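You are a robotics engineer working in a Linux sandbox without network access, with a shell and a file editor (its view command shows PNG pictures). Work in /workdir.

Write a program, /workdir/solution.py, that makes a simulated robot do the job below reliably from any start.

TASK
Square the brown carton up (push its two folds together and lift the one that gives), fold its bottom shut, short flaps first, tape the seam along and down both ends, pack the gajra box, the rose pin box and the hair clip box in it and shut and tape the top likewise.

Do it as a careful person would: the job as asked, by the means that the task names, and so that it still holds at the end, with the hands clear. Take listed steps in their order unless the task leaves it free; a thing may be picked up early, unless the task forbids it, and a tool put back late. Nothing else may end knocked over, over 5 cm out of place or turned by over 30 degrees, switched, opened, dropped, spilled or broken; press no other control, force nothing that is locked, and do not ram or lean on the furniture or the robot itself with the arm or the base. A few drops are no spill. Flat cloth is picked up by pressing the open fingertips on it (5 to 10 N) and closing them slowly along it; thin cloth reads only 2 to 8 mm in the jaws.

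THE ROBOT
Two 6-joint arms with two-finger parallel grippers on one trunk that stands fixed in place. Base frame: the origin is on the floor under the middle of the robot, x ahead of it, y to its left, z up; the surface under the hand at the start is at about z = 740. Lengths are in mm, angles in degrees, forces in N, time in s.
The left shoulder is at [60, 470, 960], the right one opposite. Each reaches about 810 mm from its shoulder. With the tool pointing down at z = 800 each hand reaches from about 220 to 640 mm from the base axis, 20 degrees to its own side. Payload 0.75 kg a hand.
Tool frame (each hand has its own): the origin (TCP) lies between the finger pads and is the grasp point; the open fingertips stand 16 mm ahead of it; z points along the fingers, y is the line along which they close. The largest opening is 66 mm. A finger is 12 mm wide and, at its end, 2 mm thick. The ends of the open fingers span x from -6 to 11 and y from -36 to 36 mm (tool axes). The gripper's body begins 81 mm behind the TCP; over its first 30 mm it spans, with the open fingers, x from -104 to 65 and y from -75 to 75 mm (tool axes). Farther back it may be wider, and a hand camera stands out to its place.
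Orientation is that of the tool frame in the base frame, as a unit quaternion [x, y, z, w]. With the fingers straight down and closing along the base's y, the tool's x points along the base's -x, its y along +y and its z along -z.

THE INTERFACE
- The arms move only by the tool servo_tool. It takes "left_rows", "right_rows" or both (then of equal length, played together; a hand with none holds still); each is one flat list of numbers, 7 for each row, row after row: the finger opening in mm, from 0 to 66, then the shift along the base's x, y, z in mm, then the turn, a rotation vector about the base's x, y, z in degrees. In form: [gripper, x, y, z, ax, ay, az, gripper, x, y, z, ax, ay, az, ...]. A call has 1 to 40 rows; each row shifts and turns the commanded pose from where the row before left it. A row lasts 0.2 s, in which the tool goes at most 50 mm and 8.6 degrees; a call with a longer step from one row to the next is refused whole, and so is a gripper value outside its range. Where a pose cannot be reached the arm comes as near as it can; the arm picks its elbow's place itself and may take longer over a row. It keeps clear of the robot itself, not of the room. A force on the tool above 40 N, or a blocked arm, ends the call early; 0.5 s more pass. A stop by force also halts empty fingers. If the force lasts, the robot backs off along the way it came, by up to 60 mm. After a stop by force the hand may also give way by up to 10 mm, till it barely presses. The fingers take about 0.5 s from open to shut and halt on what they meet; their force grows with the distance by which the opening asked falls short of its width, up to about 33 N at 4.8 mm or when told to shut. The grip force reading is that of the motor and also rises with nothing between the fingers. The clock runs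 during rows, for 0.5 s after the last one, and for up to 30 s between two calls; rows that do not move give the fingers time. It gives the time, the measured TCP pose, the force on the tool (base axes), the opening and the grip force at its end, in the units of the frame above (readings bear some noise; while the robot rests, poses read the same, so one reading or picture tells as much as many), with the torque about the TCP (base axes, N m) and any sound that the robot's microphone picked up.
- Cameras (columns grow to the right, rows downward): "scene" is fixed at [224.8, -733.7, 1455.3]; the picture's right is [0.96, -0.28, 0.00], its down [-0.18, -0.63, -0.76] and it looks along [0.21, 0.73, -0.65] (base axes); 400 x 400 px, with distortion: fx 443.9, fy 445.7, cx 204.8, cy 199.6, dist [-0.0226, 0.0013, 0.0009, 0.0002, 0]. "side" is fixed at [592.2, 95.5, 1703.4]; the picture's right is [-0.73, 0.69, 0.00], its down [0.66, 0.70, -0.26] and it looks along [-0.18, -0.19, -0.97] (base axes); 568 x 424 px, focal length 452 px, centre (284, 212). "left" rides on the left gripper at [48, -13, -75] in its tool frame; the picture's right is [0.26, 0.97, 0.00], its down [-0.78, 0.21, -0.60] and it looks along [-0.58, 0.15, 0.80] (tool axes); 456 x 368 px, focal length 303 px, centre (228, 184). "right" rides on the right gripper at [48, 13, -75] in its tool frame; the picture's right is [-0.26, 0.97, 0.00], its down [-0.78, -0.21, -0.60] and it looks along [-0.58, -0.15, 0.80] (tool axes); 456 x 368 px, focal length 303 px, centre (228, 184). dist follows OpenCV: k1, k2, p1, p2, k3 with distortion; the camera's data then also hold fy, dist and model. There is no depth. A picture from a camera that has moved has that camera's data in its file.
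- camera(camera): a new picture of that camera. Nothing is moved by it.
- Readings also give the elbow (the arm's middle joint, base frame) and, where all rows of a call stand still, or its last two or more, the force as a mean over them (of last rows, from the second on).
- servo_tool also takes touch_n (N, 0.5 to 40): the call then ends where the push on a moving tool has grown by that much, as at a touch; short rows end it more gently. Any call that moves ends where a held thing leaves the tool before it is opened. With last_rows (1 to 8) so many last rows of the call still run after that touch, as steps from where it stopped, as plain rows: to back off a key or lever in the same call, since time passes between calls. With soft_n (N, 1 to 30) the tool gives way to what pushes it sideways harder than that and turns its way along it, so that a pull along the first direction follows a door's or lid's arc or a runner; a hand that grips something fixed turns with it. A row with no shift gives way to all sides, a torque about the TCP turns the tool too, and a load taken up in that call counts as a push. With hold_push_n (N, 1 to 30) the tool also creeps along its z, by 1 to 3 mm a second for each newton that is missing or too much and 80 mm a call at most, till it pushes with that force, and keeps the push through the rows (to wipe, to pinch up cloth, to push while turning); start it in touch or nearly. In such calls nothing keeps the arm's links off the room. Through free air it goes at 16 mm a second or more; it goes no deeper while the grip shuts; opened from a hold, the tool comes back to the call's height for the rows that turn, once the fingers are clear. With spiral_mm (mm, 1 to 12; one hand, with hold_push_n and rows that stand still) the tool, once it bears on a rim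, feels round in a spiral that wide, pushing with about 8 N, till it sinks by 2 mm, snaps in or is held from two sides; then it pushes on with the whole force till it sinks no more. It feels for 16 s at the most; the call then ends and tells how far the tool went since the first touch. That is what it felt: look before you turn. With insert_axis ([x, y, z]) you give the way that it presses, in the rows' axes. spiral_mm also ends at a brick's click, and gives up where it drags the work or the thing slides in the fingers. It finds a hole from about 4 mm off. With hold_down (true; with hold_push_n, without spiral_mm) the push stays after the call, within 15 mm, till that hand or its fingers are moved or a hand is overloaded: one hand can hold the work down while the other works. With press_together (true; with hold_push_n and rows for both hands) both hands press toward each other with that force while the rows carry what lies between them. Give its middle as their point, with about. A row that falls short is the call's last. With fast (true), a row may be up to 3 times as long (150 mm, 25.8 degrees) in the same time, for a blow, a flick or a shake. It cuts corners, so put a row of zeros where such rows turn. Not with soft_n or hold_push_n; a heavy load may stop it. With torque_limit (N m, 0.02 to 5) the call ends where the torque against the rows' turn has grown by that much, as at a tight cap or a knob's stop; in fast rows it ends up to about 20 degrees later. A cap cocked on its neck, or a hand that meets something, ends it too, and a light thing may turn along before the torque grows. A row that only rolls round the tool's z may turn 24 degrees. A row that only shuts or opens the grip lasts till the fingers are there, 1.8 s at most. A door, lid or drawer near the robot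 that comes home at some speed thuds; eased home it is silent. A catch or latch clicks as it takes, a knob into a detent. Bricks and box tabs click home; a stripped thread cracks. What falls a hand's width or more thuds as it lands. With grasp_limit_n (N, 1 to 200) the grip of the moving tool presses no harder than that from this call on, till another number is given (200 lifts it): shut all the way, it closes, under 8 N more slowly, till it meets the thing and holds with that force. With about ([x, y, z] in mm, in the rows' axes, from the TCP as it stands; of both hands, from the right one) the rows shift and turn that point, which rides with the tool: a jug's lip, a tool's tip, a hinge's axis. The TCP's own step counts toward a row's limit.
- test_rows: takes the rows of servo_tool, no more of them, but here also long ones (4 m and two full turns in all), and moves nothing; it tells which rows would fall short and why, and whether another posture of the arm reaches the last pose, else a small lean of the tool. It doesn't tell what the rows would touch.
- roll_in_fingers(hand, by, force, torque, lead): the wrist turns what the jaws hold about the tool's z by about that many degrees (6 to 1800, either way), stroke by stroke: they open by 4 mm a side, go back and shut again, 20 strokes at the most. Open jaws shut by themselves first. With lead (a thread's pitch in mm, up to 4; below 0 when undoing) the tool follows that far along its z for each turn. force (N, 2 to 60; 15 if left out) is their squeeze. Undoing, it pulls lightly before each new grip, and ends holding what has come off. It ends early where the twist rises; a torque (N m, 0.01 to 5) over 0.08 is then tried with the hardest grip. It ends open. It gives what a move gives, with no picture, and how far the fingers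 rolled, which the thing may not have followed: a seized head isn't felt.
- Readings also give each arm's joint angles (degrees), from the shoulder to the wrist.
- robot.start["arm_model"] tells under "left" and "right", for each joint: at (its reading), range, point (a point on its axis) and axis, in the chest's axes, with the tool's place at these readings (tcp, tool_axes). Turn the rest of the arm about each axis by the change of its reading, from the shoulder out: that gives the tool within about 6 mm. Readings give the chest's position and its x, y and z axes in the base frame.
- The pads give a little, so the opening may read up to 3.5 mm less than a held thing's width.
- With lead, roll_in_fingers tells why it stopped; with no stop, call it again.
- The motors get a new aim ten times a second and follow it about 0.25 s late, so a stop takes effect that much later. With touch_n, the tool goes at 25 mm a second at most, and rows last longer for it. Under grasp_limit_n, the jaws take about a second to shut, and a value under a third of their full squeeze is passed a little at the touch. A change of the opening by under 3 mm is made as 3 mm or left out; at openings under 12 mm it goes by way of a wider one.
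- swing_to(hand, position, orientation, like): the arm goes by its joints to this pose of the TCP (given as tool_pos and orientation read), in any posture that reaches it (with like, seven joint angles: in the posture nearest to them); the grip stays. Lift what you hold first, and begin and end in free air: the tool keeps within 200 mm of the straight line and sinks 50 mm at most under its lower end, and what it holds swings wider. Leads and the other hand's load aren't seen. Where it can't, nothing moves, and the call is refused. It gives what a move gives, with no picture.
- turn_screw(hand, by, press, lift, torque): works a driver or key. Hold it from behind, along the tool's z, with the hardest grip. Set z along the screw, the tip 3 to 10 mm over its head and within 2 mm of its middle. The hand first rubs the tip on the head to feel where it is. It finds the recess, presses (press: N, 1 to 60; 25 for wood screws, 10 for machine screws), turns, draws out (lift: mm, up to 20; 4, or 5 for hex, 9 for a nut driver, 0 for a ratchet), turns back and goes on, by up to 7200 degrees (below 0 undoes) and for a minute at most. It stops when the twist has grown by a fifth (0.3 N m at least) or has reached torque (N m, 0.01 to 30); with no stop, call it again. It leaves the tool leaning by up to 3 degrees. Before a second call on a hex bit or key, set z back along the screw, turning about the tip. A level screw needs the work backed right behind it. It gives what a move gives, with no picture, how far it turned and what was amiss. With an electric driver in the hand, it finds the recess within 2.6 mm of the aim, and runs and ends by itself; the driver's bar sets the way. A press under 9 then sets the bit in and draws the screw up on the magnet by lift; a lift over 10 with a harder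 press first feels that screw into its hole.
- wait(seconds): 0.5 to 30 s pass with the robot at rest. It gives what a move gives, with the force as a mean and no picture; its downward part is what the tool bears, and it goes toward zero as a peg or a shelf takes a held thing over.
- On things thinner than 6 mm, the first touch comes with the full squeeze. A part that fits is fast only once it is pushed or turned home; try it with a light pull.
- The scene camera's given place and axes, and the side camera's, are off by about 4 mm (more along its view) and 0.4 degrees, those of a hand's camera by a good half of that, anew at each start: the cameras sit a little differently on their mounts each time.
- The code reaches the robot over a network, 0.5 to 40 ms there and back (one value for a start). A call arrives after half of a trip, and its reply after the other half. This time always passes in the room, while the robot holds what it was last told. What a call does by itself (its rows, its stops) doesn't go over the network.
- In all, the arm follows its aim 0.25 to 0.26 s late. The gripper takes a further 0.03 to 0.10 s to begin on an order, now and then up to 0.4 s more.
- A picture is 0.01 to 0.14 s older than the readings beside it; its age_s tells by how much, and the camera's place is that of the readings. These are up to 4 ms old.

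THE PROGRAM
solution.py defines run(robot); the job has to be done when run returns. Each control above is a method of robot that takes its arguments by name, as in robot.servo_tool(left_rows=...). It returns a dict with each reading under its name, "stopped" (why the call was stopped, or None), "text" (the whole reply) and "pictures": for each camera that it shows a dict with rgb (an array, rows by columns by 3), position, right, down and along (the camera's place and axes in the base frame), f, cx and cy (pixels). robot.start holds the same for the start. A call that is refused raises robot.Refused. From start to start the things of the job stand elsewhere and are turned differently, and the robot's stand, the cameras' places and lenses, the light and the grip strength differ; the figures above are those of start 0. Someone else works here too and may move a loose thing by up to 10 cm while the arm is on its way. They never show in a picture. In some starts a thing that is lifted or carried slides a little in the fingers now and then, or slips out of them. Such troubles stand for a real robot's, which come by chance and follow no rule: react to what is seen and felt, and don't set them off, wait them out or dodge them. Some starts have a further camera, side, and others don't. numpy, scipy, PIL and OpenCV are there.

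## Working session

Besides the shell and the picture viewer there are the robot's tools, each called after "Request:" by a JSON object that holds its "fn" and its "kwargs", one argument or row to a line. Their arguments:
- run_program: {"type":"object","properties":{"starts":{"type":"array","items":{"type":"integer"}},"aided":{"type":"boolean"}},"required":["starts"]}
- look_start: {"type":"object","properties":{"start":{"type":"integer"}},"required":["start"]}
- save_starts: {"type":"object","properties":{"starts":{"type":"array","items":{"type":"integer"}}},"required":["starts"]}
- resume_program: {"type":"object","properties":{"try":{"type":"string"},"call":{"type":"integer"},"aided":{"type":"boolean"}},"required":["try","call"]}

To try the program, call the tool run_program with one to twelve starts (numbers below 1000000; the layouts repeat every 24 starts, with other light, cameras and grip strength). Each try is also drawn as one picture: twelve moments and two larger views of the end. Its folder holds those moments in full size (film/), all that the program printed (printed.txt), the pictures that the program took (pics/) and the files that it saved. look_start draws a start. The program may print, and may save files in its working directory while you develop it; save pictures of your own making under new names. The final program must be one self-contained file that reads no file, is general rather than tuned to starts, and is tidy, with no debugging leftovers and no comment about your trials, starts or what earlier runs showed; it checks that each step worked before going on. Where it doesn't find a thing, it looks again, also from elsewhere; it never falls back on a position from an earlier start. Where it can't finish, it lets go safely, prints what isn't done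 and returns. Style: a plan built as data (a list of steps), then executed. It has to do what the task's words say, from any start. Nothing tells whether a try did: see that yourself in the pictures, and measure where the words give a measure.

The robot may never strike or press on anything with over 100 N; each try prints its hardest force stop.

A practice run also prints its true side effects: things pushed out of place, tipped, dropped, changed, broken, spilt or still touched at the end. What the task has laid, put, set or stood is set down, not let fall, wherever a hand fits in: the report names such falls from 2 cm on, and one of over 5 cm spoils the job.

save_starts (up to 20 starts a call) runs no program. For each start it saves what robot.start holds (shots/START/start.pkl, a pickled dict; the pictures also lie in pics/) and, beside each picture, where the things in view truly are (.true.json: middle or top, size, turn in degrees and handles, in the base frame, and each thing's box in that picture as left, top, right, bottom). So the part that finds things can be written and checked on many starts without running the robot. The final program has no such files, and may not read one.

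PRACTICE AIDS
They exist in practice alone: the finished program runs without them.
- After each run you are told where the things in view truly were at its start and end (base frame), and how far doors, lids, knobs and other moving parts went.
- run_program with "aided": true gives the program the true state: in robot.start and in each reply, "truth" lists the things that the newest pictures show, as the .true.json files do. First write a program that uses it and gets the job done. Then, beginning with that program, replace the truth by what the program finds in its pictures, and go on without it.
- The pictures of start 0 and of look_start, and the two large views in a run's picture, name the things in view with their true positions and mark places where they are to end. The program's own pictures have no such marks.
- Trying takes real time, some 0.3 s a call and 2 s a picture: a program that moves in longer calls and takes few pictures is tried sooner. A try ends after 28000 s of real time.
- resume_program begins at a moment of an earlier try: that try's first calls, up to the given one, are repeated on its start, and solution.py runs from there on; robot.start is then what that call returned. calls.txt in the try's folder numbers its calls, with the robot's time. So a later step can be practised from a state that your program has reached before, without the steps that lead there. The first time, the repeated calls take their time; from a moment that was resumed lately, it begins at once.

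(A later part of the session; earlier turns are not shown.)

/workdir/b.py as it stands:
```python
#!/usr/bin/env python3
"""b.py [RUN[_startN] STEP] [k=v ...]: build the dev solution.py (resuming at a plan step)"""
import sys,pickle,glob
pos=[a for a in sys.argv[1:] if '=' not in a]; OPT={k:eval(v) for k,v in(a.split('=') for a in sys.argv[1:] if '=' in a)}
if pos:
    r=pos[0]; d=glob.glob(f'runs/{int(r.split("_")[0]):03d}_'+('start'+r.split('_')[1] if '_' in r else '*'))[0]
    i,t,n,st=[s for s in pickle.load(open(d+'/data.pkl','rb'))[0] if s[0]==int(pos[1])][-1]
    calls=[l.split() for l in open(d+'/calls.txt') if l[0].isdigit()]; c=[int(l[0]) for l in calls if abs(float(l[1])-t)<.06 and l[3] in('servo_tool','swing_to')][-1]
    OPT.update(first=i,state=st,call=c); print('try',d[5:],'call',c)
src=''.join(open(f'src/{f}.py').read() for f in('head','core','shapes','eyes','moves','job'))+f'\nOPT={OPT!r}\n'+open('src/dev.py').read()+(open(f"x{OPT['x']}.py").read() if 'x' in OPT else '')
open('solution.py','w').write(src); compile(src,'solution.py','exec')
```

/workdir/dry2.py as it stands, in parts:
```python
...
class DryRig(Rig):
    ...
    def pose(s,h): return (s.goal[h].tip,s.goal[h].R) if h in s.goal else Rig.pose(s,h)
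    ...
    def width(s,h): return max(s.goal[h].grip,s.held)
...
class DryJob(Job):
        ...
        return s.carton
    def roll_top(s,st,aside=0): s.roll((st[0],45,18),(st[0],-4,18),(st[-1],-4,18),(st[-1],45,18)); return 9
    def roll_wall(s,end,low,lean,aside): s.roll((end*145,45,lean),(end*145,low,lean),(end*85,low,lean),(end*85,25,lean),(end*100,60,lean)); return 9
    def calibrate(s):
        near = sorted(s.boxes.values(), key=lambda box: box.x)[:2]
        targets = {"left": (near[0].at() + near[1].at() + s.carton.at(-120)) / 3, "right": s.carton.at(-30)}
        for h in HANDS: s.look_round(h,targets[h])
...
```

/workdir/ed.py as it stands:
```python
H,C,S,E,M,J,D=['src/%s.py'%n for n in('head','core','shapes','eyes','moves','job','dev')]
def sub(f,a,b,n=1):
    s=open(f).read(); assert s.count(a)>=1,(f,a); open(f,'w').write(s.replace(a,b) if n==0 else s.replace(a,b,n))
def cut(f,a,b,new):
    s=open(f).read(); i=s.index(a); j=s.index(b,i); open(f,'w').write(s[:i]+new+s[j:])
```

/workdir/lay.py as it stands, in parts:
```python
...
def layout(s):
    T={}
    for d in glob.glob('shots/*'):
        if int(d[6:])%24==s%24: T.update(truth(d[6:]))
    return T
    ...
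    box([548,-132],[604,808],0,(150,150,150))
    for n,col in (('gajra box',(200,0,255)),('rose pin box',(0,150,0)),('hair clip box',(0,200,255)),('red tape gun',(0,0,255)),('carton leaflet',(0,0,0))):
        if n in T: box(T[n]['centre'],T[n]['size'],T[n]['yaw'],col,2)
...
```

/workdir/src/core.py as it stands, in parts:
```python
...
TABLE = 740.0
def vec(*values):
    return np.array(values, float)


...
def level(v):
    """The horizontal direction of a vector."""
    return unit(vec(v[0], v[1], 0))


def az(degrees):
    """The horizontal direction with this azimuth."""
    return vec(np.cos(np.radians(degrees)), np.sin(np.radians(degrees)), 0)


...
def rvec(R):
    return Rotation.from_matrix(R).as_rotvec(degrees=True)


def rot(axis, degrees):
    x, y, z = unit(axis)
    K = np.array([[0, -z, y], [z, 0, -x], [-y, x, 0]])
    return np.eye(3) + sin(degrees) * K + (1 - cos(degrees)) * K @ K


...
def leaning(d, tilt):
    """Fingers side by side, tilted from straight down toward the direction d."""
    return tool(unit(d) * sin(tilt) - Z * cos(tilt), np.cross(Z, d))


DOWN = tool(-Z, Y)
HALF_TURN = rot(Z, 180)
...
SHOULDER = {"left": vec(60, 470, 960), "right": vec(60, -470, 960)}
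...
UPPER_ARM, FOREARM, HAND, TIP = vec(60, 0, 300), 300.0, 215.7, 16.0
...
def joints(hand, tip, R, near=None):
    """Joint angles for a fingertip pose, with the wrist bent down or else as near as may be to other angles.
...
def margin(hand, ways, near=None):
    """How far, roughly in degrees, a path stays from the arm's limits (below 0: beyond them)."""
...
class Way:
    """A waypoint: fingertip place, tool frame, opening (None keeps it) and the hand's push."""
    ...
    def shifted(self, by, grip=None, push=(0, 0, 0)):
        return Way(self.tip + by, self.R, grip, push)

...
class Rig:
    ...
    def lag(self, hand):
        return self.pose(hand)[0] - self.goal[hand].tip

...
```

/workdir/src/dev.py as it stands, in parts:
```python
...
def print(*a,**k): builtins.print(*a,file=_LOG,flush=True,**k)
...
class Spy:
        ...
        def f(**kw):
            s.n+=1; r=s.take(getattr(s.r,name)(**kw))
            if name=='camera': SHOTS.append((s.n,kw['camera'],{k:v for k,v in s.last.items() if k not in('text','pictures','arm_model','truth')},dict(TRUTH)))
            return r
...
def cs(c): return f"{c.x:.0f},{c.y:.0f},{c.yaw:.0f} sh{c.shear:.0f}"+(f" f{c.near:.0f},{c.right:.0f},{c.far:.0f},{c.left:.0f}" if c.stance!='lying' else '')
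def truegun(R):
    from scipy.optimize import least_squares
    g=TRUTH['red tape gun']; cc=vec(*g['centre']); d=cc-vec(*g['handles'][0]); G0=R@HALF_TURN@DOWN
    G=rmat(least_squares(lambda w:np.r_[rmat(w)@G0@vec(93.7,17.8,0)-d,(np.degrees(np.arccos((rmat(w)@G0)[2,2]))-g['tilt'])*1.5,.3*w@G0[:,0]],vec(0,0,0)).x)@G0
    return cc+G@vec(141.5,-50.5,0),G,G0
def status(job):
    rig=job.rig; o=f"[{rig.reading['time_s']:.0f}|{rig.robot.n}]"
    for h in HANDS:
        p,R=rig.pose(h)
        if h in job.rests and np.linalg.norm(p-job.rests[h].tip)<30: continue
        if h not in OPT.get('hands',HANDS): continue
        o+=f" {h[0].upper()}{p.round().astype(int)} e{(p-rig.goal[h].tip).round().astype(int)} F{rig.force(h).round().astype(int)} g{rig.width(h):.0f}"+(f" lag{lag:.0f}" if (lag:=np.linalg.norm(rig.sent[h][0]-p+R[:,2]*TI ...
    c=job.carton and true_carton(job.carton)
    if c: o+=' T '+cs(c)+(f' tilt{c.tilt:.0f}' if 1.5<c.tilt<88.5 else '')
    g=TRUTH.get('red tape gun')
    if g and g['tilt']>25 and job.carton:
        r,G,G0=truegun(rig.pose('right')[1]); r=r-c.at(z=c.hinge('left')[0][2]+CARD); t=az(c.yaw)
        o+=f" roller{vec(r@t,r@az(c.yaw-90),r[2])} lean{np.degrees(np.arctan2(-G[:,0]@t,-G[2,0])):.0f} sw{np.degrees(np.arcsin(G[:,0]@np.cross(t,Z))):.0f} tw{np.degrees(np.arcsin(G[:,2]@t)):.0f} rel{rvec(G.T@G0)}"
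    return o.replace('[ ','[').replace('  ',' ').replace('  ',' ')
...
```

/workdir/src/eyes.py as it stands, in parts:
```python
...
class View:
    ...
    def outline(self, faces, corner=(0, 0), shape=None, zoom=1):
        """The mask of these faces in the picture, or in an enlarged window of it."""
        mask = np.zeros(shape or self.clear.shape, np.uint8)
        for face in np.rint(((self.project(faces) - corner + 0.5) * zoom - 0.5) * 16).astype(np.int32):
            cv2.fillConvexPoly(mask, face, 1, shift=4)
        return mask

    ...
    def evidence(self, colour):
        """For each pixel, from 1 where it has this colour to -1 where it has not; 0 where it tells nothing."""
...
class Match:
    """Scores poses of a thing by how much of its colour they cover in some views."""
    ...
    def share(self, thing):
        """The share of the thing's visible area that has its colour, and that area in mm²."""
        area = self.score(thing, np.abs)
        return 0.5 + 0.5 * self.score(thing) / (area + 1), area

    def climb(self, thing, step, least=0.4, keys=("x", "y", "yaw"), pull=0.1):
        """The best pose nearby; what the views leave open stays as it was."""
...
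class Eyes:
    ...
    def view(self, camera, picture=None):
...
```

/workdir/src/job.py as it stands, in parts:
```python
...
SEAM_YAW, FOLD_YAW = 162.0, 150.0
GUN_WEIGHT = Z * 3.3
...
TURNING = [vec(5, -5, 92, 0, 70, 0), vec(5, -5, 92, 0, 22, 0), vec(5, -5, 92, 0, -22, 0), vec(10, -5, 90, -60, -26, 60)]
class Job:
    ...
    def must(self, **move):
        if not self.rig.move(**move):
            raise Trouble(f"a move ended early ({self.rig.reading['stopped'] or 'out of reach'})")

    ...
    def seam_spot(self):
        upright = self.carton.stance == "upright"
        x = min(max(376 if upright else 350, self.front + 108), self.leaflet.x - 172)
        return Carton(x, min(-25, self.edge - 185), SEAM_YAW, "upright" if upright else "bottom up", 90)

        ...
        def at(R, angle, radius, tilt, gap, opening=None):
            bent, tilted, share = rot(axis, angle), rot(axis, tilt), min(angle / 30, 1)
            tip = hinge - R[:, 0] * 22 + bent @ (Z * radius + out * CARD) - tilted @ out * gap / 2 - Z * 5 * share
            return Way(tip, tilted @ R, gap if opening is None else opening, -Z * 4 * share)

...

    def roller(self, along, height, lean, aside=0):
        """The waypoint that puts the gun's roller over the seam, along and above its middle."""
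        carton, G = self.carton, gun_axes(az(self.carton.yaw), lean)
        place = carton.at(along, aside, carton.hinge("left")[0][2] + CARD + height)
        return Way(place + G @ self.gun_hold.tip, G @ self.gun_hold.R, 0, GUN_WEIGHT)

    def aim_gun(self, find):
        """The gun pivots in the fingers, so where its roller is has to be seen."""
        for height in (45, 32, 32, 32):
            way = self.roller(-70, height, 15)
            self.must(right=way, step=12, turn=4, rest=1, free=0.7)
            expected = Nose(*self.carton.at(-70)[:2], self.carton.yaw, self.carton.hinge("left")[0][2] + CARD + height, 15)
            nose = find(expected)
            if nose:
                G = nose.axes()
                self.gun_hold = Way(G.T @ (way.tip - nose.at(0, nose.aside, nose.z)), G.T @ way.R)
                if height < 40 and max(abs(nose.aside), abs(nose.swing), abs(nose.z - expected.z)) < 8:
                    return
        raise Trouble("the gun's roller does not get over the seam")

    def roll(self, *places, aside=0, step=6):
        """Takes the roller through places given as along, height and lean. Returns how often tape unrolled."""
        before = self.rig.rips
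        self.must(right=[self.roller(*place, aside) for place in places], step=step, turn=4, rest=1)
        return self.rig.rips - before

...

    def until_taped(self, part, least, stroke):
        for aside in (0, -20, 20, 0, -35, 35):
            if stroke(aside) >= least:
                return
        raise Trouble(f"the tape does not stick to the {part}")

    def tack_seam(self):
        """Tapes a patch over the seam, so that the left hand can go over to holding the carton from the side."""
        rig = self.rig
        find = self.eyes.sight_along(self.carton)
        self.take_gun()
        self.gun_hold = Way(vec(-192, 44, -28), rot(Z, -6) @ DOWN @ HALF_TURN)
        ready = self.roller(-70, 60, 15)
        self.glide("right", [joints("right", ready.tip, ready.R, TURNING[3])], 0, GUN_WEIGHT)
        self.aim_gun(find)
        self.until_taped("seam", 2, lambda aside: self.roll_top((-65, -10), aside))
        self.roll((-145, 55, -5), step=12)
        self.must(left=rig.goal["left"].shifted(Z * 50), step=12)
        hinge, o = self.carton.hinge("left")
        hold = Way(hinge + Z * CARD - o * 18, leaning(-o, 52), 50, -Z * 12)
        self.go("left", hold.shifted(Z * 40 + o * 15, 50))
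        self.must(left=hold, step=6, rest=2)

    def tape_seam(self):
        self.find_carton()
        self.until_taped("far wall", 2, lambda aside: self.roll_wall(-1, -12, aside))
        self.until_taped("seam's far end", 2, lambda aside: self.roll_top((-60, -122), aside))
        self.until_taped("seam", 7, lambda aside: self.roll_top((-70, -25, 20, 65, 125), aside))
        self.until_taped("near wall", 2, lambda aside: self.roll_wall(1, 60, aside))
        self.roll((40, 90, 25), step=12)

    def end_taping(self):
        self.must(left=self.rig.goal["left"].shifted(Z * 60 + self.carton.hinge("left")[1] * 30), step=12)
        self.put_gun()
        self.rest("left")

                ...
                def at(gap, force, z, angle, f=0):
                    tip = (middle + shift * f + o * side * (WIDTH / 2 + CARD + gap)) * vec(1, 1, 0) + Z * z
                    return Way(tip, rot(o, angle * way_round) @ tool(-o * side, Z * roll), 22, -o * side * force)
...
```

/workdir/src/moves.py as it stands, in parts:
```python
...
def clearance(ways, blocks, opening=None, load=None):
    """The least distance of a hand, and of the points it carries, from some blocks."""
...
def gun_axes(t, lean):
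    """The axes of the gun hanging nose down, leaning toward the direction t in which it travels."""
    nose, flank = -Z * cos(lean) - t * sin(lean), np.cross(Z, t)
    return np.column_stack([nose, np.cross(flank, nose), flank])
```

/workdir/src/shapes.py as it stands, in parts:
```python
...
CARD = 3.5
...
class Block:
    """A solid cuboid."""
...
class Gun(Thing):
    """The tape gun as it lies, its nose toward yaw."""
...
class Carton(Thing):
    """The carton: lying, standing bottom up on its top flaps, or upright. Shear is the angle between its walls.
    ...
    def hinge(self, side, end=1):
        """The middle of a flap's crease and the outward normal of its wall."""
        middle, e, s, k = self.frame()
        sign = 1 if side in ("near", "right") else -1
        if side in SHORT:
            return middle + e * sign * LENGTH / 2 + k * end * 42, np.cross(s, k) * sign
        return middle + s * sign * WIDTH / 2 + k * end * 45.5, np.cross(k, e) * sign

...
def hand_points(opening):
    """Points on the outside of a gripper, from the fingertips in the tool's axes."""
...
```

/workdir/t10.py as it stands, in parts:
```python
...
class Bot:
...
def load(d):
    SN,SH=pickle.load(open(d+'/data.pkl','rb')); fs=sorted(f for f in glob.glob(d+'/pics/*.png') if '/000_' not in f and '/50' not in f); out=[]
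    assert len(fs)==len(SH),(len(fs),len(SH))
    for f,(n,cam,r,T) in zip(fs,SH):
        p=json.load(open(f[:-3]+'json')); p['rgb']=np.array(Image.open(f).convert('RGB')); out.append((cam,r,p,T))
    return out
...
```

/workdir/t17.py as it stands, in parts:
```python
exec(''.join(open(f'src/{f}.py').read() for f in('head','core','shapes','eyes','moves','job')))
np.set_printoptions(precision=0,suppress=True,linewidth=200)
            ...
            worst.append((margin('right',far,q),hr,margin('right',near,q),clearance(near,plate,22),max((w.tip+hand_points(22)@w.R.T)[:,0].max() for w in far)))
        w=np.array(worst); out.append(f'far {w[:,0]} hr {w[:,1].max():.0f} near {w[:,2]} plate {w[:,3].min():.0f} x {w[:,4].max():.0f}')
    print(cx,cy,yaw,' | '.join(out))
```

View /workdir/v/a.png

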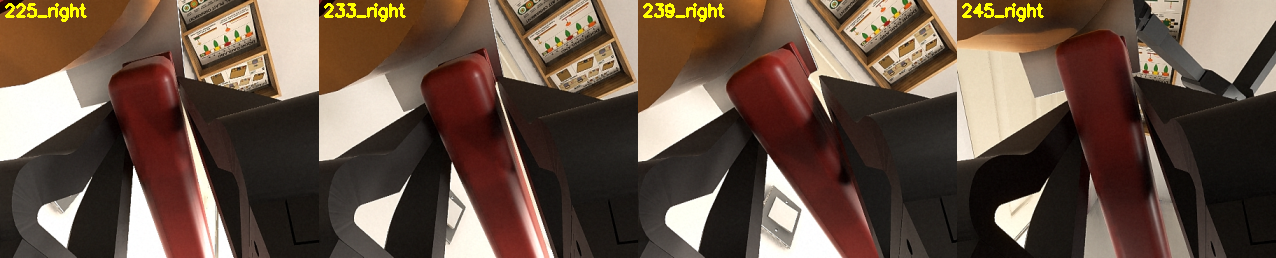

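```bash
cd /workdir
cat > t18.py <<'E'
import lay
exec(''.join(open(f'src/{f}.py').read() for f in('head','core','shapes','eyes','moves','job')))
np.set_printoptions(precision=0,suppress=True,linewidth=200)
print('pick-up')
for n in range(0,24):
    g=lay.layout(n).get('red tape gun')
    if not g: continue
    gun=Gun(*g['centre'][:2],g['yaw']); o=f'{n} {gun.x:.0f},{gun.y:.0f},{gun.yaw:.0f}'
    for p in (20,28):
        best=(-99,)
        for tw in(0,-4,4,-8,8):
            R=leaning(az(gun.yaw),p)@rot(Z,180); R=rot(Z,tw)@R; w=Way(gun.at(-36,-18,TABLE+4),R)
            m=margin('right',[w.shifted(Z*70),w,w.shifted(Z*140)])
            best=max(best,(min(m,5)-abs(tw)/4,round(m),tw,joints('right',w.tip,R)),key=lambda b:b[0])
        o+=f' | {best[1:]}'
    print(o.replace('array',''))
for cx,cy,yaw in((350,-25,162),(372,-20,167),(386,-20,167),(420,-20,166),(420,-30,158),(370,-67,165)):
    out=[]
    for top in (905.5,841.5):
        worst=[]
        for sw in(-22,-28,-34,-40):
            hold=Way(vec(-185,44,-22),rot(Y,sw)@rot(Z,-6)@DOWN@HALF_TURN); c=Carton(cx,cy,yaw)
            def W(a,h,l,tw=0): G=gun_axes(az(yaw),l); return Way(c.at(a,0,top+h)+G@hold.tip,rot(np.cross(Z,az(yaw)),tw)@G@hold.R)
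            r=W(-70,45,15)
            far=[r,W(-130,25,5),W(-130,-16,-10),W(-85,-16,-10,-24),W(-85,-42,-10,-24)]
            near=[r,W(-70,-5,18),W(125,-5,18),W(140,40,60),W(140,-16,60),W(85,-16,60,24),W(85,-42,60,24)]
            hr=max(np.linalg.norm((w.tip-w.R[:,2]*HAND-SHOULDER['right'])[:2]) for w in far)
            plate=[Block((20,0,780),np.eye(3),(300,1200,100))]
            worst.append((margin('right',far),hr,margin('right',near),clearance(near,plate,22),max((w.tip+hand_points(22)@w.R.T)[:,0].max() for w in far)))
        w=np.array(worst); out.append(f'far {w[:,0]} hr {w[:,1].max():.0f} near {w[:,2]} plate {w[:,3].min():.0f} x {w[:,4].max():.0f}')
    print(cx,cy,yaw,' | '.join(out))
E
python3 t18.py
```

```text
pick-up
0 416,-457,11 | (-3, 8, ([ -8.,  18., 141.,  72.,   9.,  83.])) | (2, 8, ([-11.,  19., 146., 125.,  17.,  27.]))
1 471,-481,2 | (-2, 8, ([ -8.,  23., 131.,  38.,  10., 125.])) | (-3, 8, ([-10.,  23., 136., 119.,  11.,  43.]))
2 427,-432,4 | (-8, 8, ([  0.,  18., 140.,  66.,   4., 103.])) | (-5, 8, ([ -1.,  19., 146., 154.,  14.,  14.]))
3 412,-487,2 | (-5, 8, ([-11.,  17., 143.,  80.,   7.,  80.])) | (-1, 8, ([-14.,  18., 148., 137.,  16.,  20.]))
4 432,-499,3 | (-3, 8, ([-13.,  19., 138.,  62.,   9.,  96.])) | (0, 8, ([-16.,  20., 143., 123.,  15.,  31.]))
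5 462,-587,2 | (4, 4, ([-26.,  25., 126.,  41.,  16., 110.])) | (6, 8, ([-30.,  25., 130.,  81.,  18.,  63.]))
6 441,-394,-1 | (-3, -8, ([  14.,   20.,  136.,  -56.,    9., -102.])) | (0, -8, ([  17.,   21.,  141., -121.,   14.,  -35.]))
7 446,-442,-2 | (-5, -8, ([   5.,   20.,  137.,  -51.,    7., -115.])) | (-4, -8, ([   7.,   20.,  142., -140.,   12.,  -24.]))
8 412,-487,2 | (-5, 8, ([-11.,  17., 143.,  80.,   7.,  80.])) | (-1, 8, ([-14.,  18., 148., 137.,  16.,  20.]))
9 447,-458,-3 | (-6, -8, ([   2.,   20.,  137.,  -48.,    6., -120.])) | (-5, -8, ([   3.,   20.,  142., -145.,   12.,  -22.]))
10 462,-437,2 | (-6, -4, ([   3.,   21.,  133.,  -18.,    6., -157.])) | (-7, -8, ([   5.,   22.,  139., -146.,    9.,  -24.]))
12 462,-437,2 | (-6, -4, ([   3.,   21.,  133.,  -18.,    6., -157.])) | (-7, -8, ([   5.,   22.,  139., -146.,    9.,  -24.]))
13 456,-414,-8 | (0, -8, ([  12.,   21.,  133.,  -51.,   12., -103.])) | (2, -8, ([  15.,   22.,  138., -107.,   15.,  -44.]))
14 416,-468,14 | (0, 8, ([-11.,  18., 140.,  67.,  12.,  82.])) | (4, 8, ([-15.,  20., 144., 112.,  18.,  33.]))
15 440,-410,3 | (-6, -8, ([  10.,   20.,  137.,  -53.,    6., -114.])) | (-4, -8, ([  11.,   20.,  143., -142.,   12.,  -23.]))
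16 415,-407,13 | (-6, 8, ([  2.,  18., 141.,  75.,   6.,  88.])) | (-2, 8, ([  0.,  19., 147., 140.,  15.,  20.]))
17 483,-486,8 | (2, 8, ([-11.,  24., 127.,  39.,  14., 117.])) | (1, 8, ([-13.,  24., 132.,  94.,  13.,  60.]))
20 441,-415,10 | (-5, 8, ([  2.,  20., 137.,  52.,   7., 113.])) | (-4, 8, ([ -0.,  20., 142., 137.,  12.,  26.]))
22 411,-492,8 | (-1, 8, ([-15.,  18., 141.,  72.,  11.,  80.])) | (3, 8, ([-18.,  19., 146., 119.,  18.,  29.]))
23 447,-449,-1 | (-6, -8, ([   3.,   20.,  137.,  -46.,    6., -122.])) | (-5, -8, ([   4.,   20.,  142., -147.,   12.,  -21.]))
350 -25 162 far [14. 18. 20. 11.] hr 527 near [-9.  0. 10. 19.] plate 88 x 622 | far [ 9. 10. 14. 21.] hr 527 near [-118.  -10.   -2.    8.] plate 24 x 622
372 -20 167 far [15.  8. -1. -9.] hr 573 near [-10.   0.  10.  19.] plate 88 x 653 | far [17. 17. 10.  1.] hr 573 near [-112.  -10.   -2.    8.] plate 24 x 653
386 -20 167 far [  9.   2.  -6. -15.] hr 585 near [-9.  0. 10. 19.] plate 88 x 667 | far [18. 11.  4. -5.] hr 585 near [-110.  -10.   -2.    8.] plate 24 x 667
420 -20 166 far [ -3. -11. -19. -27.] hr 611 near [-6.  1. 10. 17.] plate 88 x 700 | far [  5.  -2.  -9. -17.] hr 611 near [-109.  -10.   -1.    8.] plate 24 x 700
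420 -30 158 far [17.  9.  1. -8.] hr 570 near [-8.  2. 11. 21.] plate 88 x 683 | far [12. 13. 11.  2.] hr 570 near [-118.   -9.   -0.   10.] plate 24 x 683
370 -67 165 far [23. 21. 13.  5.] hr 542 near [-10.  -1.   9.  18.] plate 88 x 648 | far [19. 18. 20. 16.] hr 542 near [-110.   -9.   -4.    6.] plate 24 x 648
```

```bash
cd /workdir && cat t13.py | head -30; grep -h "nose " runs/0[6-8]*/log.txt | sed -E 's/sh[0-9]+ f[-0-9,]+//' | cut -c1-130 | tail -12; ls runs/091_start2/pics | head -40 | tr '\n' ' '
```

```text
exec(open('t10.py').read().split("def moved")[0])
def run(d,sel=None):
    n=int(d.split('start')[1]); st=pickle.load(open(f'shots/{n}/start.pkl','rb')); job=Job(Bot(st)); rig,eyes=job.rig,job.eyes; T=lay.layout(n); V=[]
    for cam,r,p,_ in load(d): rig.reading=r; V.append(eyes.view(cam,p))
    fixed=[v for v in V if v.camera not in HANDS][:2]; job.take_stock(fixed); close=[v for v in V if v.camera in HANDS]
    if sel: close=[v for h in HANDS for v in (lambda L:[L[i] for i in np.unique(np.linspace(0,len(L)-1,sel).round().astype(int))])([v for v in close if v.camera==h])]
    c=job.carton; t0=time.time(); eyes.calibrate(eyes.first+close+fixed,[c]+list(job.boxes.values())); t0=time.time()-t0
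    e0=[vec(b.x,b.y)-T[b.name]['centre'][:2] for b in job.boxes.values()]; job.take_stock(fixed)
    print(d[-7:],len(close),'%.1fs'%t0,*rig.zero.values(),'before',np.mean(e0,0),'after',*[vec(b.x,b.y)-T[b.name]['centre'][:2] for b in job.boxes.values()],vec(job.gun.x,job.gun.y)-T['red tape gun']['centre'][:2]); return rig.zero
if __name__=='__main__':
  for d in sys.argv[1:]:
    a=run(d); b=run(d,4)
    print('   tips',*[chain(h,q+a[h])[0]-chain(h,q+b[h])[0] for h in HANDS for q in(vec(55,30,80,0,70,50),vec(80,40,90,-80,70,80))])
  nose -1,-3 sw2 364,-10,170  roller[-66. 5. 41.] lean16 sw1 tw-7 rel[5. -1. -6.]
  nose 2,2 sw1 364,-10,170  roller[-67. 4. 32.] lean15 sw4 tw-6 rel[4. -1. -6.]
  nose -42,2 sw-11 364,-10,170  roller[-56. 44. 47.] lean14 sw12 tw-6 rel[ 1. -11. -6.]
  nose 8,-6 sw4 364,-10,170  roller[-64. -6. 24.] lean14 sw0 tw-3 rel[ 2. -11. -6.]
  nose -2,10 sw-0 364,-10,170  roller[-66. 5. 40.] lean16 sw5 tw-4 rel[ 1. -11. -6.]
  nose 0,1 sw-1 364,-10,170  roller[-63. 3. 32.] lean15 sw4 tw-2 rel[-0. -11. -6.]
  nose -56,10 sw-16 373,-20,167  roller[-50. 58. 54.] lean7 sw13 tw-4 rel[-1. -13. 1.]
  nose 4,-6 sw2 373,-20,167  roller[-61. -0. 27.] lean8 sw-3 tw-1 rel[ 1. -13. 1.]
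224_left.json 224_left.png 225_right.json 225_right.png 226_side.json 226_side.png 227_scene.json 227_scene.png 229_right.json 229_right.png 231_right.json 231_right.png 233_right.json 233_right.png 235_right.json 235_right.png 237_right.json 237_right.png 239_right.json 239_right.png 241_right.json 241_right.png 243_right.json 243_right.png 245_right.json 245_right.png 247_right.json 247_right.png 248_side.json 248_side.png 249_scene.json 249_scene.png 
```

```bash
cd /workdir && sed -n 1,25p t10.py | cut -c1-220; cat > t19.py <<'E'
exec(open('t10.py').read().split("def moved")[0])
import zlib
exec(open('src/dev.py').read().split("def status")[0].split("def cs(c)")[1].split('\n',1)[1])
@dataclass
class Handle(Thing):
    z: float; swing: float; tip: np.ndarray; R: np.ndarray
    name="red"
    def axes(self): return self.R@rot(Y,self.swing)@rot(Z,self.yaw)@DOWN@HALF_TURN
    def at(self,along=0,across=0): return self.tip+self.R@vec(self.x,self.y,self.z-26)+self.axes()@vec(along,across,0)
    def faces(self):
        r=RR
        return np.concatenate([Block(self.at(-46),self.axes(),vec(128,22,40)-2*r*v).faces() for v in 1-np.eye(3)])
RR=float(sys.argv[2]); d=sys.argv[1]; n=int(d.split('start')[1]); st=pickle.load(open(f'shots/{n}/start.pkl','rb')); job=Job(Bot(st)); rig,eyes=job.rig,job.eyes
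S=pickle.loads(zlib.decompress(pickle.load(open(d+'/data.pkl','rb'))[0][-1][3]))[0][2]; rig.zero=S['rig'][2]['zero']; eyes.mount=S['eyes'][2]['mount']; eyes.white=S['eyes'][2]['white']
ims=[]
for cam,r,p,TRUTH in load(d):
    if cam!='right' or TRUTH['red tape gun']['tilt']<25: continue
    rig.reading=r; v=eyes.view(cam,p); tip,R=rig.pose('right'); h=Handle(0,0,0,0,0,tip,R); t0=time.time()
    m=Match([v],h,20); f=m.climb(h,4,0.1,keys=('x','y','yaw','z','swing'),pull=0.02)
    ro,G,G0=truegun(R); 
    print(f'{f.x:.1f} {f.y:.1f} {f.z:.1f} pry {f.yaw:.1f} sw {f.swing:.1f}','true rel',rvec(G.T@G0).round(1),'err',((f.at(184.5,-32.5)-ro)@G).round(1),'err0',((f.at(-46)-(ro-G@vec(230.5,-32.5,0)))@G).round(1),np.round(m.share(f),2),f'{time.time()-t0:.1f}s')
    im=p['rgb'].copy(); c,_=cv2.findContours(v.outline(f.faces()),0,1); cv2.drawContours(im,c,-1,(0,255,0),1); e=v.evidence('red'); ims.append(np.vstack([im,np.dstack([np.uint8(127+127*e)]*3)]))
cv2.imwrite('v/a.png',np.hstack([ims[i] for i in np.linspace(0,len(ims)-1,3).astype(int)])[...,::-1])
E
python3 t19.py runs/091_start2 2
```

```text
import numpy as np,pickle,sys,glob,lay,json,time
from PIL import Image
from scipy.optimize import least_squares
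np.set_printoptions(precision=1,suppress=True,linewidth=200)
exec(''.join(open(f'src/{f}.py').read() for f in('head','core','shapes','eyes','moves','job')))
class Bot:
    def __init__(s,st): s.start=st
def load(d):
    SN,SH=pickle.load(open(d+'/data.pkl','rb')); fs=sorted(f for f in glob.glob(d+'/pics/*.png') if '/000_' not in f and '/50' not in f); out=[]
    assert len(fs)==len(SH),(len(fs),len(SH))
    for f,(n,cam,r,T) in zip(fs,SH):
        p=json.load(open(f[:-3]+'json')); p['rgb']=np.array(Image.open(f).convert('RGB')); out.append((cam,r,p,T))
    return out
def moved(view,hand,q,d):
    (a,A),(b,B)=chain(hand,q)[:2],chain(hand,q+d)[:2]
    return lambda P:(P-b)@B@A.T+a
def rim(view,thing,back,reach):
    corners=thing.faces().reshape(-1,3); px=view.project(back(corners))
    if ((back(corners)-view.origin)@view.axes[2]).min()<30: return []
    hull=cv2.convexHull(px.astype(np.float32),returnPoints=False)[:,0]; ev=view.evidence(colour_of(thing)); out=[]
    steps=np.arange(-reach-4,reach+4.1,.5)
    for i,j in zip(hull,np.roll(hull,-1)):
        L=np.linalg.norm(px[j]-px[i])
        if L<12: continue
        n=unit(px[j]-px[i])[::-1]*(1,-1); k=int(min(L/10,12)); P=corners[i]+(corners[j]-corners[i])*((np.arange(k)+.5)/k)[:,None]
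0.2 -2.0 3.5 pry 4.5 sw -3.9 true rel [  0.  -12.6   0.7] err [ -9.1 -10.1  35.9] err0 [-3.8  5.   1.4] [   0.9 1324.2] 0.1s
-2.5 -1.9 12.4 pry 4.0 sw 3.5 true rel [  0.6 -12.8   1.1] err [-14.3  -6.4  49. ] err0 [ -3.3   5.6 -14.6] [   0.9 1350.1] 0.1s
0.0 -1.6 5.5 pry 3.5 sw -3.5 true rel [  0.3 -13.2   0.4] err [-9.1 -6.8 36.4] err0 [-3.8  5.6 -1.8] [   0.9 1373.6] 0.1s
1.0 -2.0 6.5 pry 0.9 sw 1.4 true rel [  0.5 -13.1  -4.5] err [-13.8 -14.1  50.3] err0 [-2.5  7.3 -6.6] [   0.9 1443.1] 0.1s
5.0 -1.2 4.2 pry -1.2 sw 2.8 true rel [  0.1 -13.5  -9. ] err [-15.1 -22.5  58.6] err0 [ 0.6  8.  -5.3] [   0.9 1572.9] 0.1s
6.2 -1.5 9.2 pry -4.4 sw -10.5 true rel [ -0.1 -14.  -11.1] err [ -5.3 -19.8  14.1] err0 [0.4 6.7 0.5] [   0.9 1597.7] 0.1s
6.8 -0.4 9.8 pry -11.5 sw -3.8 true rel [ -0.3 -13.8 -15.3] err [ -5.6 -11.8  35.1] err0 [ 0.7  3.3 -5.5] [   0.9 1720.7] 0.1s
7.8 -0.2 9.2 pry -12.1 sw -4.2 true rel [  0.1 -13.3 -15.7] err [ -5.1 -11.7  32.4] err0 [ 0.3  2.4 -4. ] [   0.9 1772.9] 0.1s
10.2 -0.8 7.9 pry 3.2 sw 3.8 true rel [ -0.2 -19.7  -0. ] err [-20.3  -8.5  78.4] err0 [  0.7   4.3 -12.4] [   0.9 1662. ] 0.1s
12.5 0.0 15.0 pry 4.0 sw -9.0 true rel [ -0.4 -19.4   1. ] err [-4.  -7.8 29.2] err0 [  1.7   4.  -12.3] [   0.9 1631.7] 0.1s
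17.1 0.0 17.0 pry 5.0 sw -5.0 true rel [ -0.3 -19.3   1.1] err [ -2.7 -10.1  40.5] err0 [  7.2   5.4 -16.1] [   1.  1382.3] 0.1s
```

View /workdir/v/a.png

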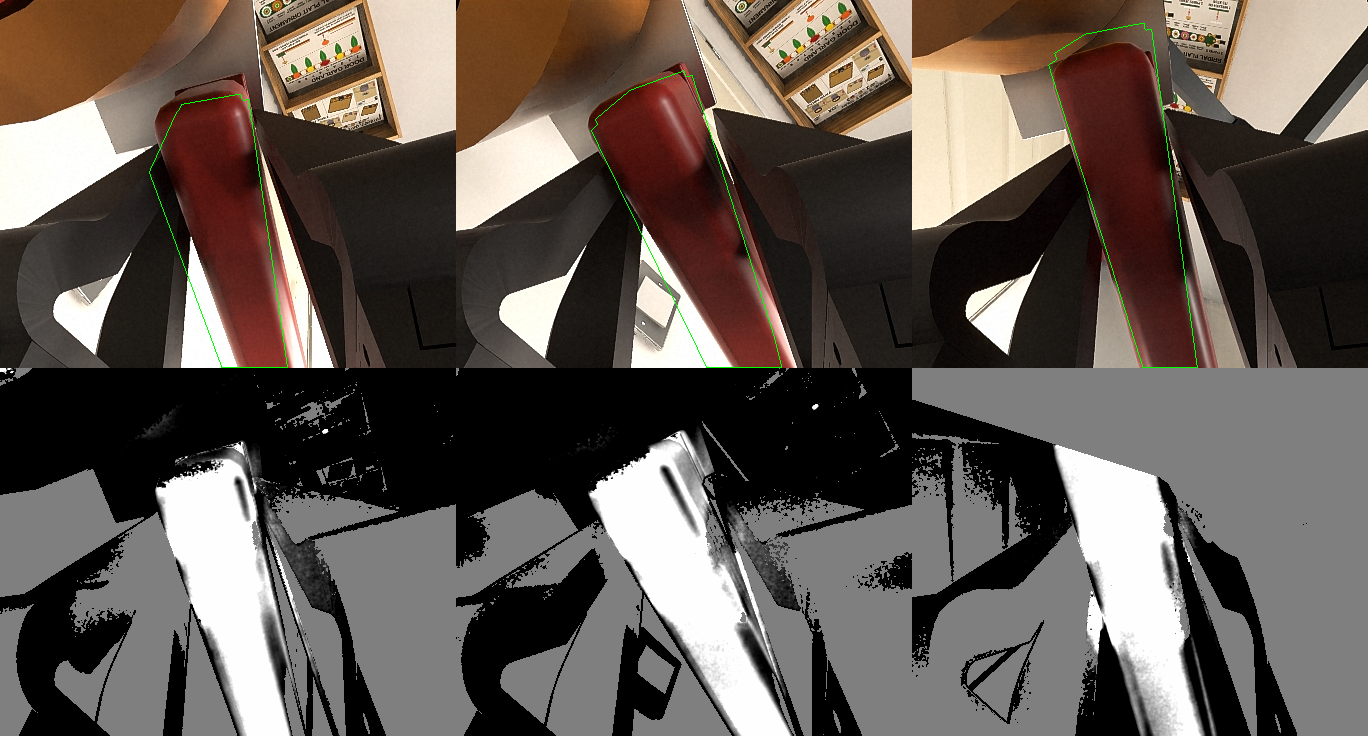

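```bash
cd /workdir
cat > t18.py <<'E'
exec(''.join(open(f'src/{f}.py').read() for f in('head','core','shapes','eyes','moves','job')))
np.set_printoptions(precision=0,suppress=True,linewidth=200)
for tl,tw0,nl in((18,0,60),(12,0,60),(12,6,60),(12,10,56)):
 print('top lean',tl,'twist',tw0,'near lean',nl)
 for cx,cy,yaw in((345,-35,157),(372,-20,167),(386,-20,162),(420,-20,166),(370,-67,158)):
    out=[]
    for top in (905.5,841.5):
        worst=[]
        for sw in(2,-6,-14,-22):
            hold=Way(vec(-192,38,-28),rot(Y,sw)@DOWN@HALF_TURN); c=Carton(cx,cy,yaw); t=az(yaw)
            def W(a,h,l,tw=0,up=0,zt=0):
                G=rot(Z,zt)@gun_axes(t,l)
                if up: G=rot(t,min(np.degrees(np.arcsin((G@hold.R)[2,2]))-4,0))@G
                return Way(c.at(a,0,top+h)+G@hold.tip,rot(np.cross(Z,t),tw)@G@hold.R)
            r=W(-70,45,15); q=joints('right',r.tip,r.R,TURNING[3])
            far=[r,W(-135,35,0),W(-135,-16,-12),W(-90,-16,-12,-20),W(-90,-42,-12,-20)]
            tp=[r,W(-70,-5,tl,zt=tw0),W(115,-5,tl,zt=tw0),W(115,45,tl,zt=tw0)]
            near=[r,W(0,60,15,up=1),W(135,45,nl,up=1),W(135,35,nl),W(135,-16,nl),W(90,-16,nl,20),W(90,-42,nl,20)]
            hr=max(np.linalg.norm((w.tip-w.R[:,2]*HAND-SHOULDER['right'])[:2]) for w in far)
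            plate=[Block((20,0,780),np.eye(3),(300,1200,100))]
            worst.append((margin('right',far,q),hr,margin('right',near,q),clearance(near,plate,22),margin('right',tp,q)))
        w=np.array(worst); out.append(f'far {w[:,0].min():.0f} hr {w[:,1].max():.0f} top {w[:,4]} near {w[:,2]} plate {w[:,3].min():.0f}')
    print(' ',cx,cy,yaw,' | '.join(out))
E
python3 t18.py
```

```text
top lean 18 twist 0 near lean 60
  345 -35 157 far 6 hr 468 top [ 15.   5.  -2. -87.] near [18. 13.  6.  1.] plate 82 | far 2 hr 468 top [25. 15.  7. -3.] near [25. 20.  9.  2.] plate 18
  372 -20 167 far 9 hr 547 top [ 17.   3.  -8. -18.] near [23. 22. 21. 17.] plate 82 | far 16 hr 547 top [ 26.  15.   1. -11.] near [23. 20. 17. 14.] plate 18
  386 -20 162 far 14 hr 536 top [ 14.   1. -10. -64.] near [22. 20. 15. 12.] plate 82 | far 12 hr 536 top [26. 13. -0. -6.] near [27. 24. 16. 12.] plate 18
  420 -20 166 far -10 hr 587 top [19.  6. -3. -5.] near [26. 23. 22. 20.] plate 85 | far -1 hr 587 top [29. 16.  3. -7.] near [26. 23. 21. 18.] plate 22
  370 -67 158 far 14 hr 484 top [ 15.   2.  -4. -85.] near [22. 20. 14. 10.] plate 82 | far 9 hr 484 top [20. 15.  3. -2.] near [20. 16. 12.  8.] plate 18
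top lean 12 twist 0 near lean 60
  345 -35 157 far 6 hr 468 top [ 14.   2.  -3. -77.] near [18. 13.  6.  1.] plate 82 | far 2 hr 468 top [25. 14.  2. -5.] near [25. 20.  9.  2.] plate 18
  372 -20 167 far 9 hr 547 top [18.  6. -2. -4.] near [23. 22. 21. 17.] plate 82 | far 16 hr 547 top [27. 15.  2. -5.] near [23. 20. 17. 14.] plate 18
  386 -20 162 far 14 hr 536 top [15.  2. -8. -8.] near [22. 20. 15. 12.] plate 82 | far 12 hr 536 top [ 26.  13.  -1. -10.] near [27. 24. 16. 12.] plate 18
  420 -20 166 far -10 hr 587 top [20.  9.  3.  1.] near [26. 23. 22. 20.] plate 85 | far -1 hr 587 top [29. 17.  5. -1.] near [26. 23. 21. 18.] plate 22
  370 -67 158 far 14 hr 484 top [ 15.   1. -10. -56.] near [22. 20. 14. 10.] plate 82 | far 9 hr 484 top [20. 14.  0. -8.] near [20. 16. 12.  8.] plate 18
top lean 12 twist 6 near lean 60
  345 -35 157 far 6 hr 468 top [ 15.   1. -11. -41.] near [18. 13.  6.  1.] plate 82 | far 2 hr 468 top [25. 13. -1. -9.] near [25. 20.  9.  2.] plate 18
  372 -20 167 far 9 hr 547 top [23. 13.  6.  4.] near [23. 22. 21. 17.] plate 82 | far 16 hr 547 top [28. 20.  9.  3.] near [23. 20. 17. 14.] plate 18
  386 -20 162 far 14 hr 536 top [19.  8.  1. -1.] near [22. 20. 15. 12.] plate 82 | far 12 hr 536 top [29. 16.  4. -3.] near [27. 24. 16. 12.] plate 18
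  420 -20 166 far -10 hr 587 top [26. 17. 11.  9.] near [26. 23. 22. 20.] plate 85 | far -1 hr 587 top [33. 22. 13.  7.] near [26. 23. 21. 18.] plate 22
  370 -67 158 far 14 hr 484 top [18.  5. -4. -6.] near [22. 20. 14. 10.] plate 82 | far 9 hr 484 top [21. 16.  2. -7.] near [20. 16. 12.  8.] plate 18
top lean 12 twist 10 near lean 56
  345 -35 157 far 6 hr 468 top [17.  3. -6. -6.] near [18. 13.  6.  1.] plate 91 | far 2 hr 468 top [25. 14.  1. -8.] near [25. 20.  9.  2.] plate 27
  372 -20 167 far 9 hr 547 top [27. 18. 12.  9.] near [23. 22. 21. 17.] plate 91 | far 16 hr 547 top [29. 24. 14.  8.] near [23. 20. 17. 13.] plate 27
  386 -20 162 far 14 hr 536 top [23. 12.  7.  4.] near [21. 20. 15. 12.] plate 91 | far 12 hr 536 top [31. 19.  9.  3.] near [28. 24. 16. 12.] plate 27
  420 -20 166 far -10 hr 587 top [30. 22. 17. 14.] near [25. 20. 19. 20.] plate 94 | far -1 hr 587 top [33. 26. 18. 12.] near [26. 23. 20. 17.] plate 32
  370 -67 158 far 14 hr 484 top [21.  9.  2. -1.] near [21. 19. 14. 10.] plate 91 | far 9 hr 484 top [22. 18.  6. -2.] near [20. 16. 13.  8.] plate 27
```

```bash
cd /workdir && python3 - <<'E'
from ed import *
cut(J,"    def roller(self","    def aim_gun",'''    def roller(self, along, height, lean, aside=0, skew=0, tilt=0):
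        """The waypoint that puts the gun's roller over the seam, along and above its middle. Skew turns the gun about
        the vertical, and tilt raises the fingers by so much at most toward the level."""
        carton, t = self.carton, az(self.carton.yaw)
        G = rot(Z, skew) @ gun_axes(t, lean)
        G = rot(t, np.clip(np.degrees(np.arcsin((G @ self.gun_hold.R)[2, 2])) - 4, -tilt, 0)) @ G
        place = carton.at(along, aside, carton.hinge("left")[0][2] + CARD + height)
        return Way(place + G @ self.gun_hold.tip, G @ self.gun_hold.R, 0, GUN_WEIGHT)

''')
sub(J,"self.gun_hold = Way(G.T @ (way.tip - nose.at(0, nose.aside, nose.z)), G.T @ way.R)",
 "self.gun_hold = Way(G.T @ (way.tip - nose.at(0, nose.aside, nose.z)), G.T @ way.R, self.rig.width(\"right\"))")
cut(J,"    def roll(self","    def until_taped",'''    def roll(self, *places, step=6, **pose):
        """Takes the roller through places given as along, height and lean. Returns how often tape unrolled."""
        before = self.rig.rips
        self.must(right=[self.roller(*place, **pose) for place in places], step=step, turn=4, rest=1)
        return self.rig.rips - before

    def roll_top(self, stations, aside):
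        """Sets the roller down on the seam and rolls it through these places, keeping up the pressure."""
        def comfort(pose):
            ways = [self.roller(along, height, 12, **pose) for along in stations for height in (45, -10)]
            return min(margin("right", ways, self.rig.q["right"]), 5) - pose["skew"] / 12 - pose["tilt"] / 3

        pose = max((dict(aside=aside, skew=skew, tilt=tilt) for skew in (0, 6, 12) for tilt in (0, 4, 8, 12)), key=comfort)
        self.roll((stations[0], 45, 12), step=14, **pose)
        height, rips = 4, 0
        for along in stations[:-1]:
            for attempt in range(5):
                rips += self.roll((along, height, 12), **pose)
                lack = 13 - self.rig.lag("right")[2]
                height = max(height - np.clip(lack, -4, 7), -22)
                if lack < 3:
                    break
        rips += self.roll((stations[-1], height, 12), **pose)
        self.roll((stations[-1], 45, 12), step=10, **pose)
        return rips

    def roll_wall(self, end, aside):
        """Sets the roller against a short wall and twists the hand until it presses hard enough for the tape to
        unroll, first just under the edge and then farther down. Returns in how many places it did."""
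        rig, offset, done = self.rig, np.zeros(3), 0
        lean, tilt = (60, 30) if end > 0 else (-12, 0)
        approach = [(0, 60, 15), (end * 135, 40, max(lean, 0))]
        self.roll(*approach, step=12, aside=aside, tilt=tilt)
        twist = max(3.3 * (rig.width("right") - self.gun_hold.grip), 0)

        def twisted(along, height, offset=0):
            way = self.roller(end * along, height, lean, aside)
            return Way(way.tip + offset, rot(np.cross(Z, az(self.carton.yaw)), end * twist) @ way.R, 0, GUN_WEIGHT)

        self.must(right=twisted(135, -20), step=12, turn=4)
        for height in (-20, -44):
            before = rig.rips
            for attempt in range(9):
                self.must(right=twisted(109, height, offset), step=5, turn=3, rest=1)
                if rig.rips > before:
                    done += 1
                    break
                offset += np.clip(twisted(109, height).tip - rig.pose("right")[0], -8, 8) * 0.8
                twist = min(twist + 3.5, 24)
        self.roll((end * 135, -30, lean), aside=aside)
        self.roll(*approach[::-1], step=12, aside=aside, tilt=tilt)
        return done

''')
sub(J,"Way(vec(-192, 44, -28), rot(Z, -6) @ DOWN @ HALF_TURN)","Way(rot(Y, -8) @ vec(0, 0, -26) + vec(-185, 32.5, 0), rot(Y, -8) @ DOWN @ HALF_TURN)")
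sub(J,'''self.until_taped("seam", 2, lambda aside: self.roll_top((-65, -10), aside))''','''self.until_taped("seam's far half", 5, lambda aside: self.roll_top((-10, -60, -120), aside))''')
cut(J,'''        self.until_taped("far wall"''',"    def end_taping",'''        self.until_taped("seam's near half", 6, lambda aside: self.roll_top((-30, 20, 65, 118), aside))
        self.until_taped("far wall", 2, lambda aside: self.roll_wall(-1, aside))
        self.until_taped("near wall", 2, lambda aside: self.roll_wall(1, aside + 10))

''')
sub(J,'''        return Carton(x, min(-25, self.edge - 185), SEAM_YAW, "upright" if upright else "bottom up", 90)''',
'''        return Carton(x, min(-25, self.edge - 185), SEAM_YAW - max(x - 365, 0) / 8, self.carton.stance if upright else "bottom up", 90)''')
sub(D,'''rel{rvec(G.T@G0)}"''','''rel{rvec(G.T@G0)} in{(rig.pose('right')[0]-truegun(rig.pose('right')[1])[0])@G}"''')
sub('dry2.py',"    def roll_top(s,st,aside=0): s.roll((st[0],45,18),(st[0],-4,18),(st[-1],-4,18),(st[-1],45,18)); return 9\n","    def roll_top(s,st,aside=0): Job.roll_top(s,st,aside); return 9\n")
cut('dry2.py',"    def roll_wall(","    def calibrate","    def roll_wall(s,end,aside): Job.roll_wall(s,end,aside); return 9\n")
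E
./b.py 88_2 9 last=11 verbose=2 "hands=['right']"
```

```text
try 088_start2 call 157
```

Request:
{"fn": "resume_program", "kwargs": {
  "try": "088_start2",
  "call": 157,
  "aided": true
}}

```text
start 2: the program ran to its end; ended at 556 s after 96 calls; force stops 0; side effects: carton back bottom is still touched; tape gun is still touched; picture: runs/092_start2/film.png
truly, at the start (base frame, mm): brown carton middle [415.0, -110.0, 742.0], turned -98.0 degrees; gajra box middle [347.0, 162.0, 758.0], turned -63.0 degrees; brown carton inside top [376.0, -105.0, 813.0], turned -98.0 degrees; rose pin box middle [447.0, 85.0, 755.0], turned 90.0 degrees; hair clip box middle [583.0, 137.0, 757.0], turned 79.0 degrees; brown carton left bottom flap middle [342.0, -69.0, 748.0], turned to 0.0 degrees (shut 90.0, open 0.0); brown carton front bottom flap middle [334.0, -99.0, 742.0], turned to 0.0 degrees (shut 90.0, open 0.0); brown carton back bottom flap middle [314.0, -237.0, 751.0], turned to 0.0 degrees (shut 90.0, open 0.0); brown carton left wall middle [419.0, -80.0, 748.0], turned to 2.0 degrees (shut 90.0, open 0.0); brown carton back wall middle [395.0, -249.0, 751.0], turned to 178.0 degrees (shut 90.0, open 0.0); brown carton left top flap middle [496.0, -91.0, 748.0], turned to 0.0 degrees (shut 90.0, open 0.0); brown carton front top flap middle [495.0, -122.0, 742.0], turned to 0.0 degrees (shut 90.0, open 0.0); brown carton back top flap middle [475.0, -260.0, 751.0], turned to 0.0 degrees (shut 90.0, open 0.0); red tape gun middle [427.0, -432.0, 769.0], turned 4.0 degrees; carton leaflet middle [724.0, -231.0, 873.0], turned -96.0 degrees
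truly, at the end (base frame, mm): brown carton middle [359.0, -90.0, 856.0], turned -12.0 degrees; gajra box middle [329.0, 242.0, 758.0], turned 1.0 degrees; brown carton inside top [374.0, -20.0, 896.0], turned -12.0 degrees; rose pin box middle [457.0, 243.0, 755.0], turned 0.0 degrees; hair clip box middle [583.0, 137.0, 757.0], turned 79.0 degrees; brown carton left bottom flap middle [308.0, -5.0, 898.0], turned to 90.0 degrees (shut 90.0, open 0.0); brown carton left wall middle [273.0, 2.0, 856.0], turned to 90.8 degrees (shut 90.0, open 0.0); red tape gun middle [507.0, -83.0, 1101.0], turned -18.0 degrees; brown carton back bottom flap middle [379.0, 16.0, 902.0], turned to 90.3 degrees (shut 90.0, open 0.0); brown carton front bottom flap middle [366.0, -55.0, 902.0], turned to 90.3 degrees (shut 90.0, open 0.0); brown carton back wall middle [387.0, 51.0, 856.0], turned to 89.2 degrees (shut 90.0, open 0.0); brown carton left top flap middle [273.0, 2.0, 779.0], turned to 0.0 degrees (shut 90.0, open 0.0); brown carton right bottom flap middle [437.0, -34.0, 898.0], turned to 90.0 degrees (shut 90.0, open 0.0); brown carton back top flap middle [387.0, 50.0, 775.0], turned to 0.8 degrees (shut 90.0, open 0.0); brown carton right wall middle [472.0, -41.0, 856.0], turned to 90.8 degrees (shut 90.0, open 0.0); brown carton right top flap middle [472.0, -41.0, 779.0], turned to -0.0 degrees (shut 90.0, open 0.0)
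truly, parts that move: brown carton left bottom flap turns from 90 (shut) to 0 (open) degrees: 0 at the start, 0 to 133.9 on the way, 90 at the end; brown carton front bottom flap turns from 90 (shut) to 0 (open) degrees: 0 at the start, 0 to 90.3 on the way, 90.3 at the end; brown carton back bottom flap turns from 90 (shut) to 0 (open) degrees: 0 at the start, -0.3 to 90.4 on the way, 90.3 at the end; brown carton left wall turns from 90 (shut) to 0 (open) degrees: 2 at the start, 2 to 135 on the way, 90.8 at the end; brown carton back wall turns from 90 (shut) to 0 (open) degrees: 178 at the start, 45 to 178 on the way, 89.2 at the end; brown carton left top flap turns from 90 (shut) to 0 (open) degrees: 0 at the start, 0 to 0 on the way, 0 at the end; brown carton front top flap turns from 90 (shut) to 0 (open) degrees: 0 at the start, -3.8 to 3 on the way, 1 at the end; brown carton back top flap turns from 90 (shut) to 0 (open) degrees: 0 at the start, 0 to 8.6 on the way, 0.8 at the end
```

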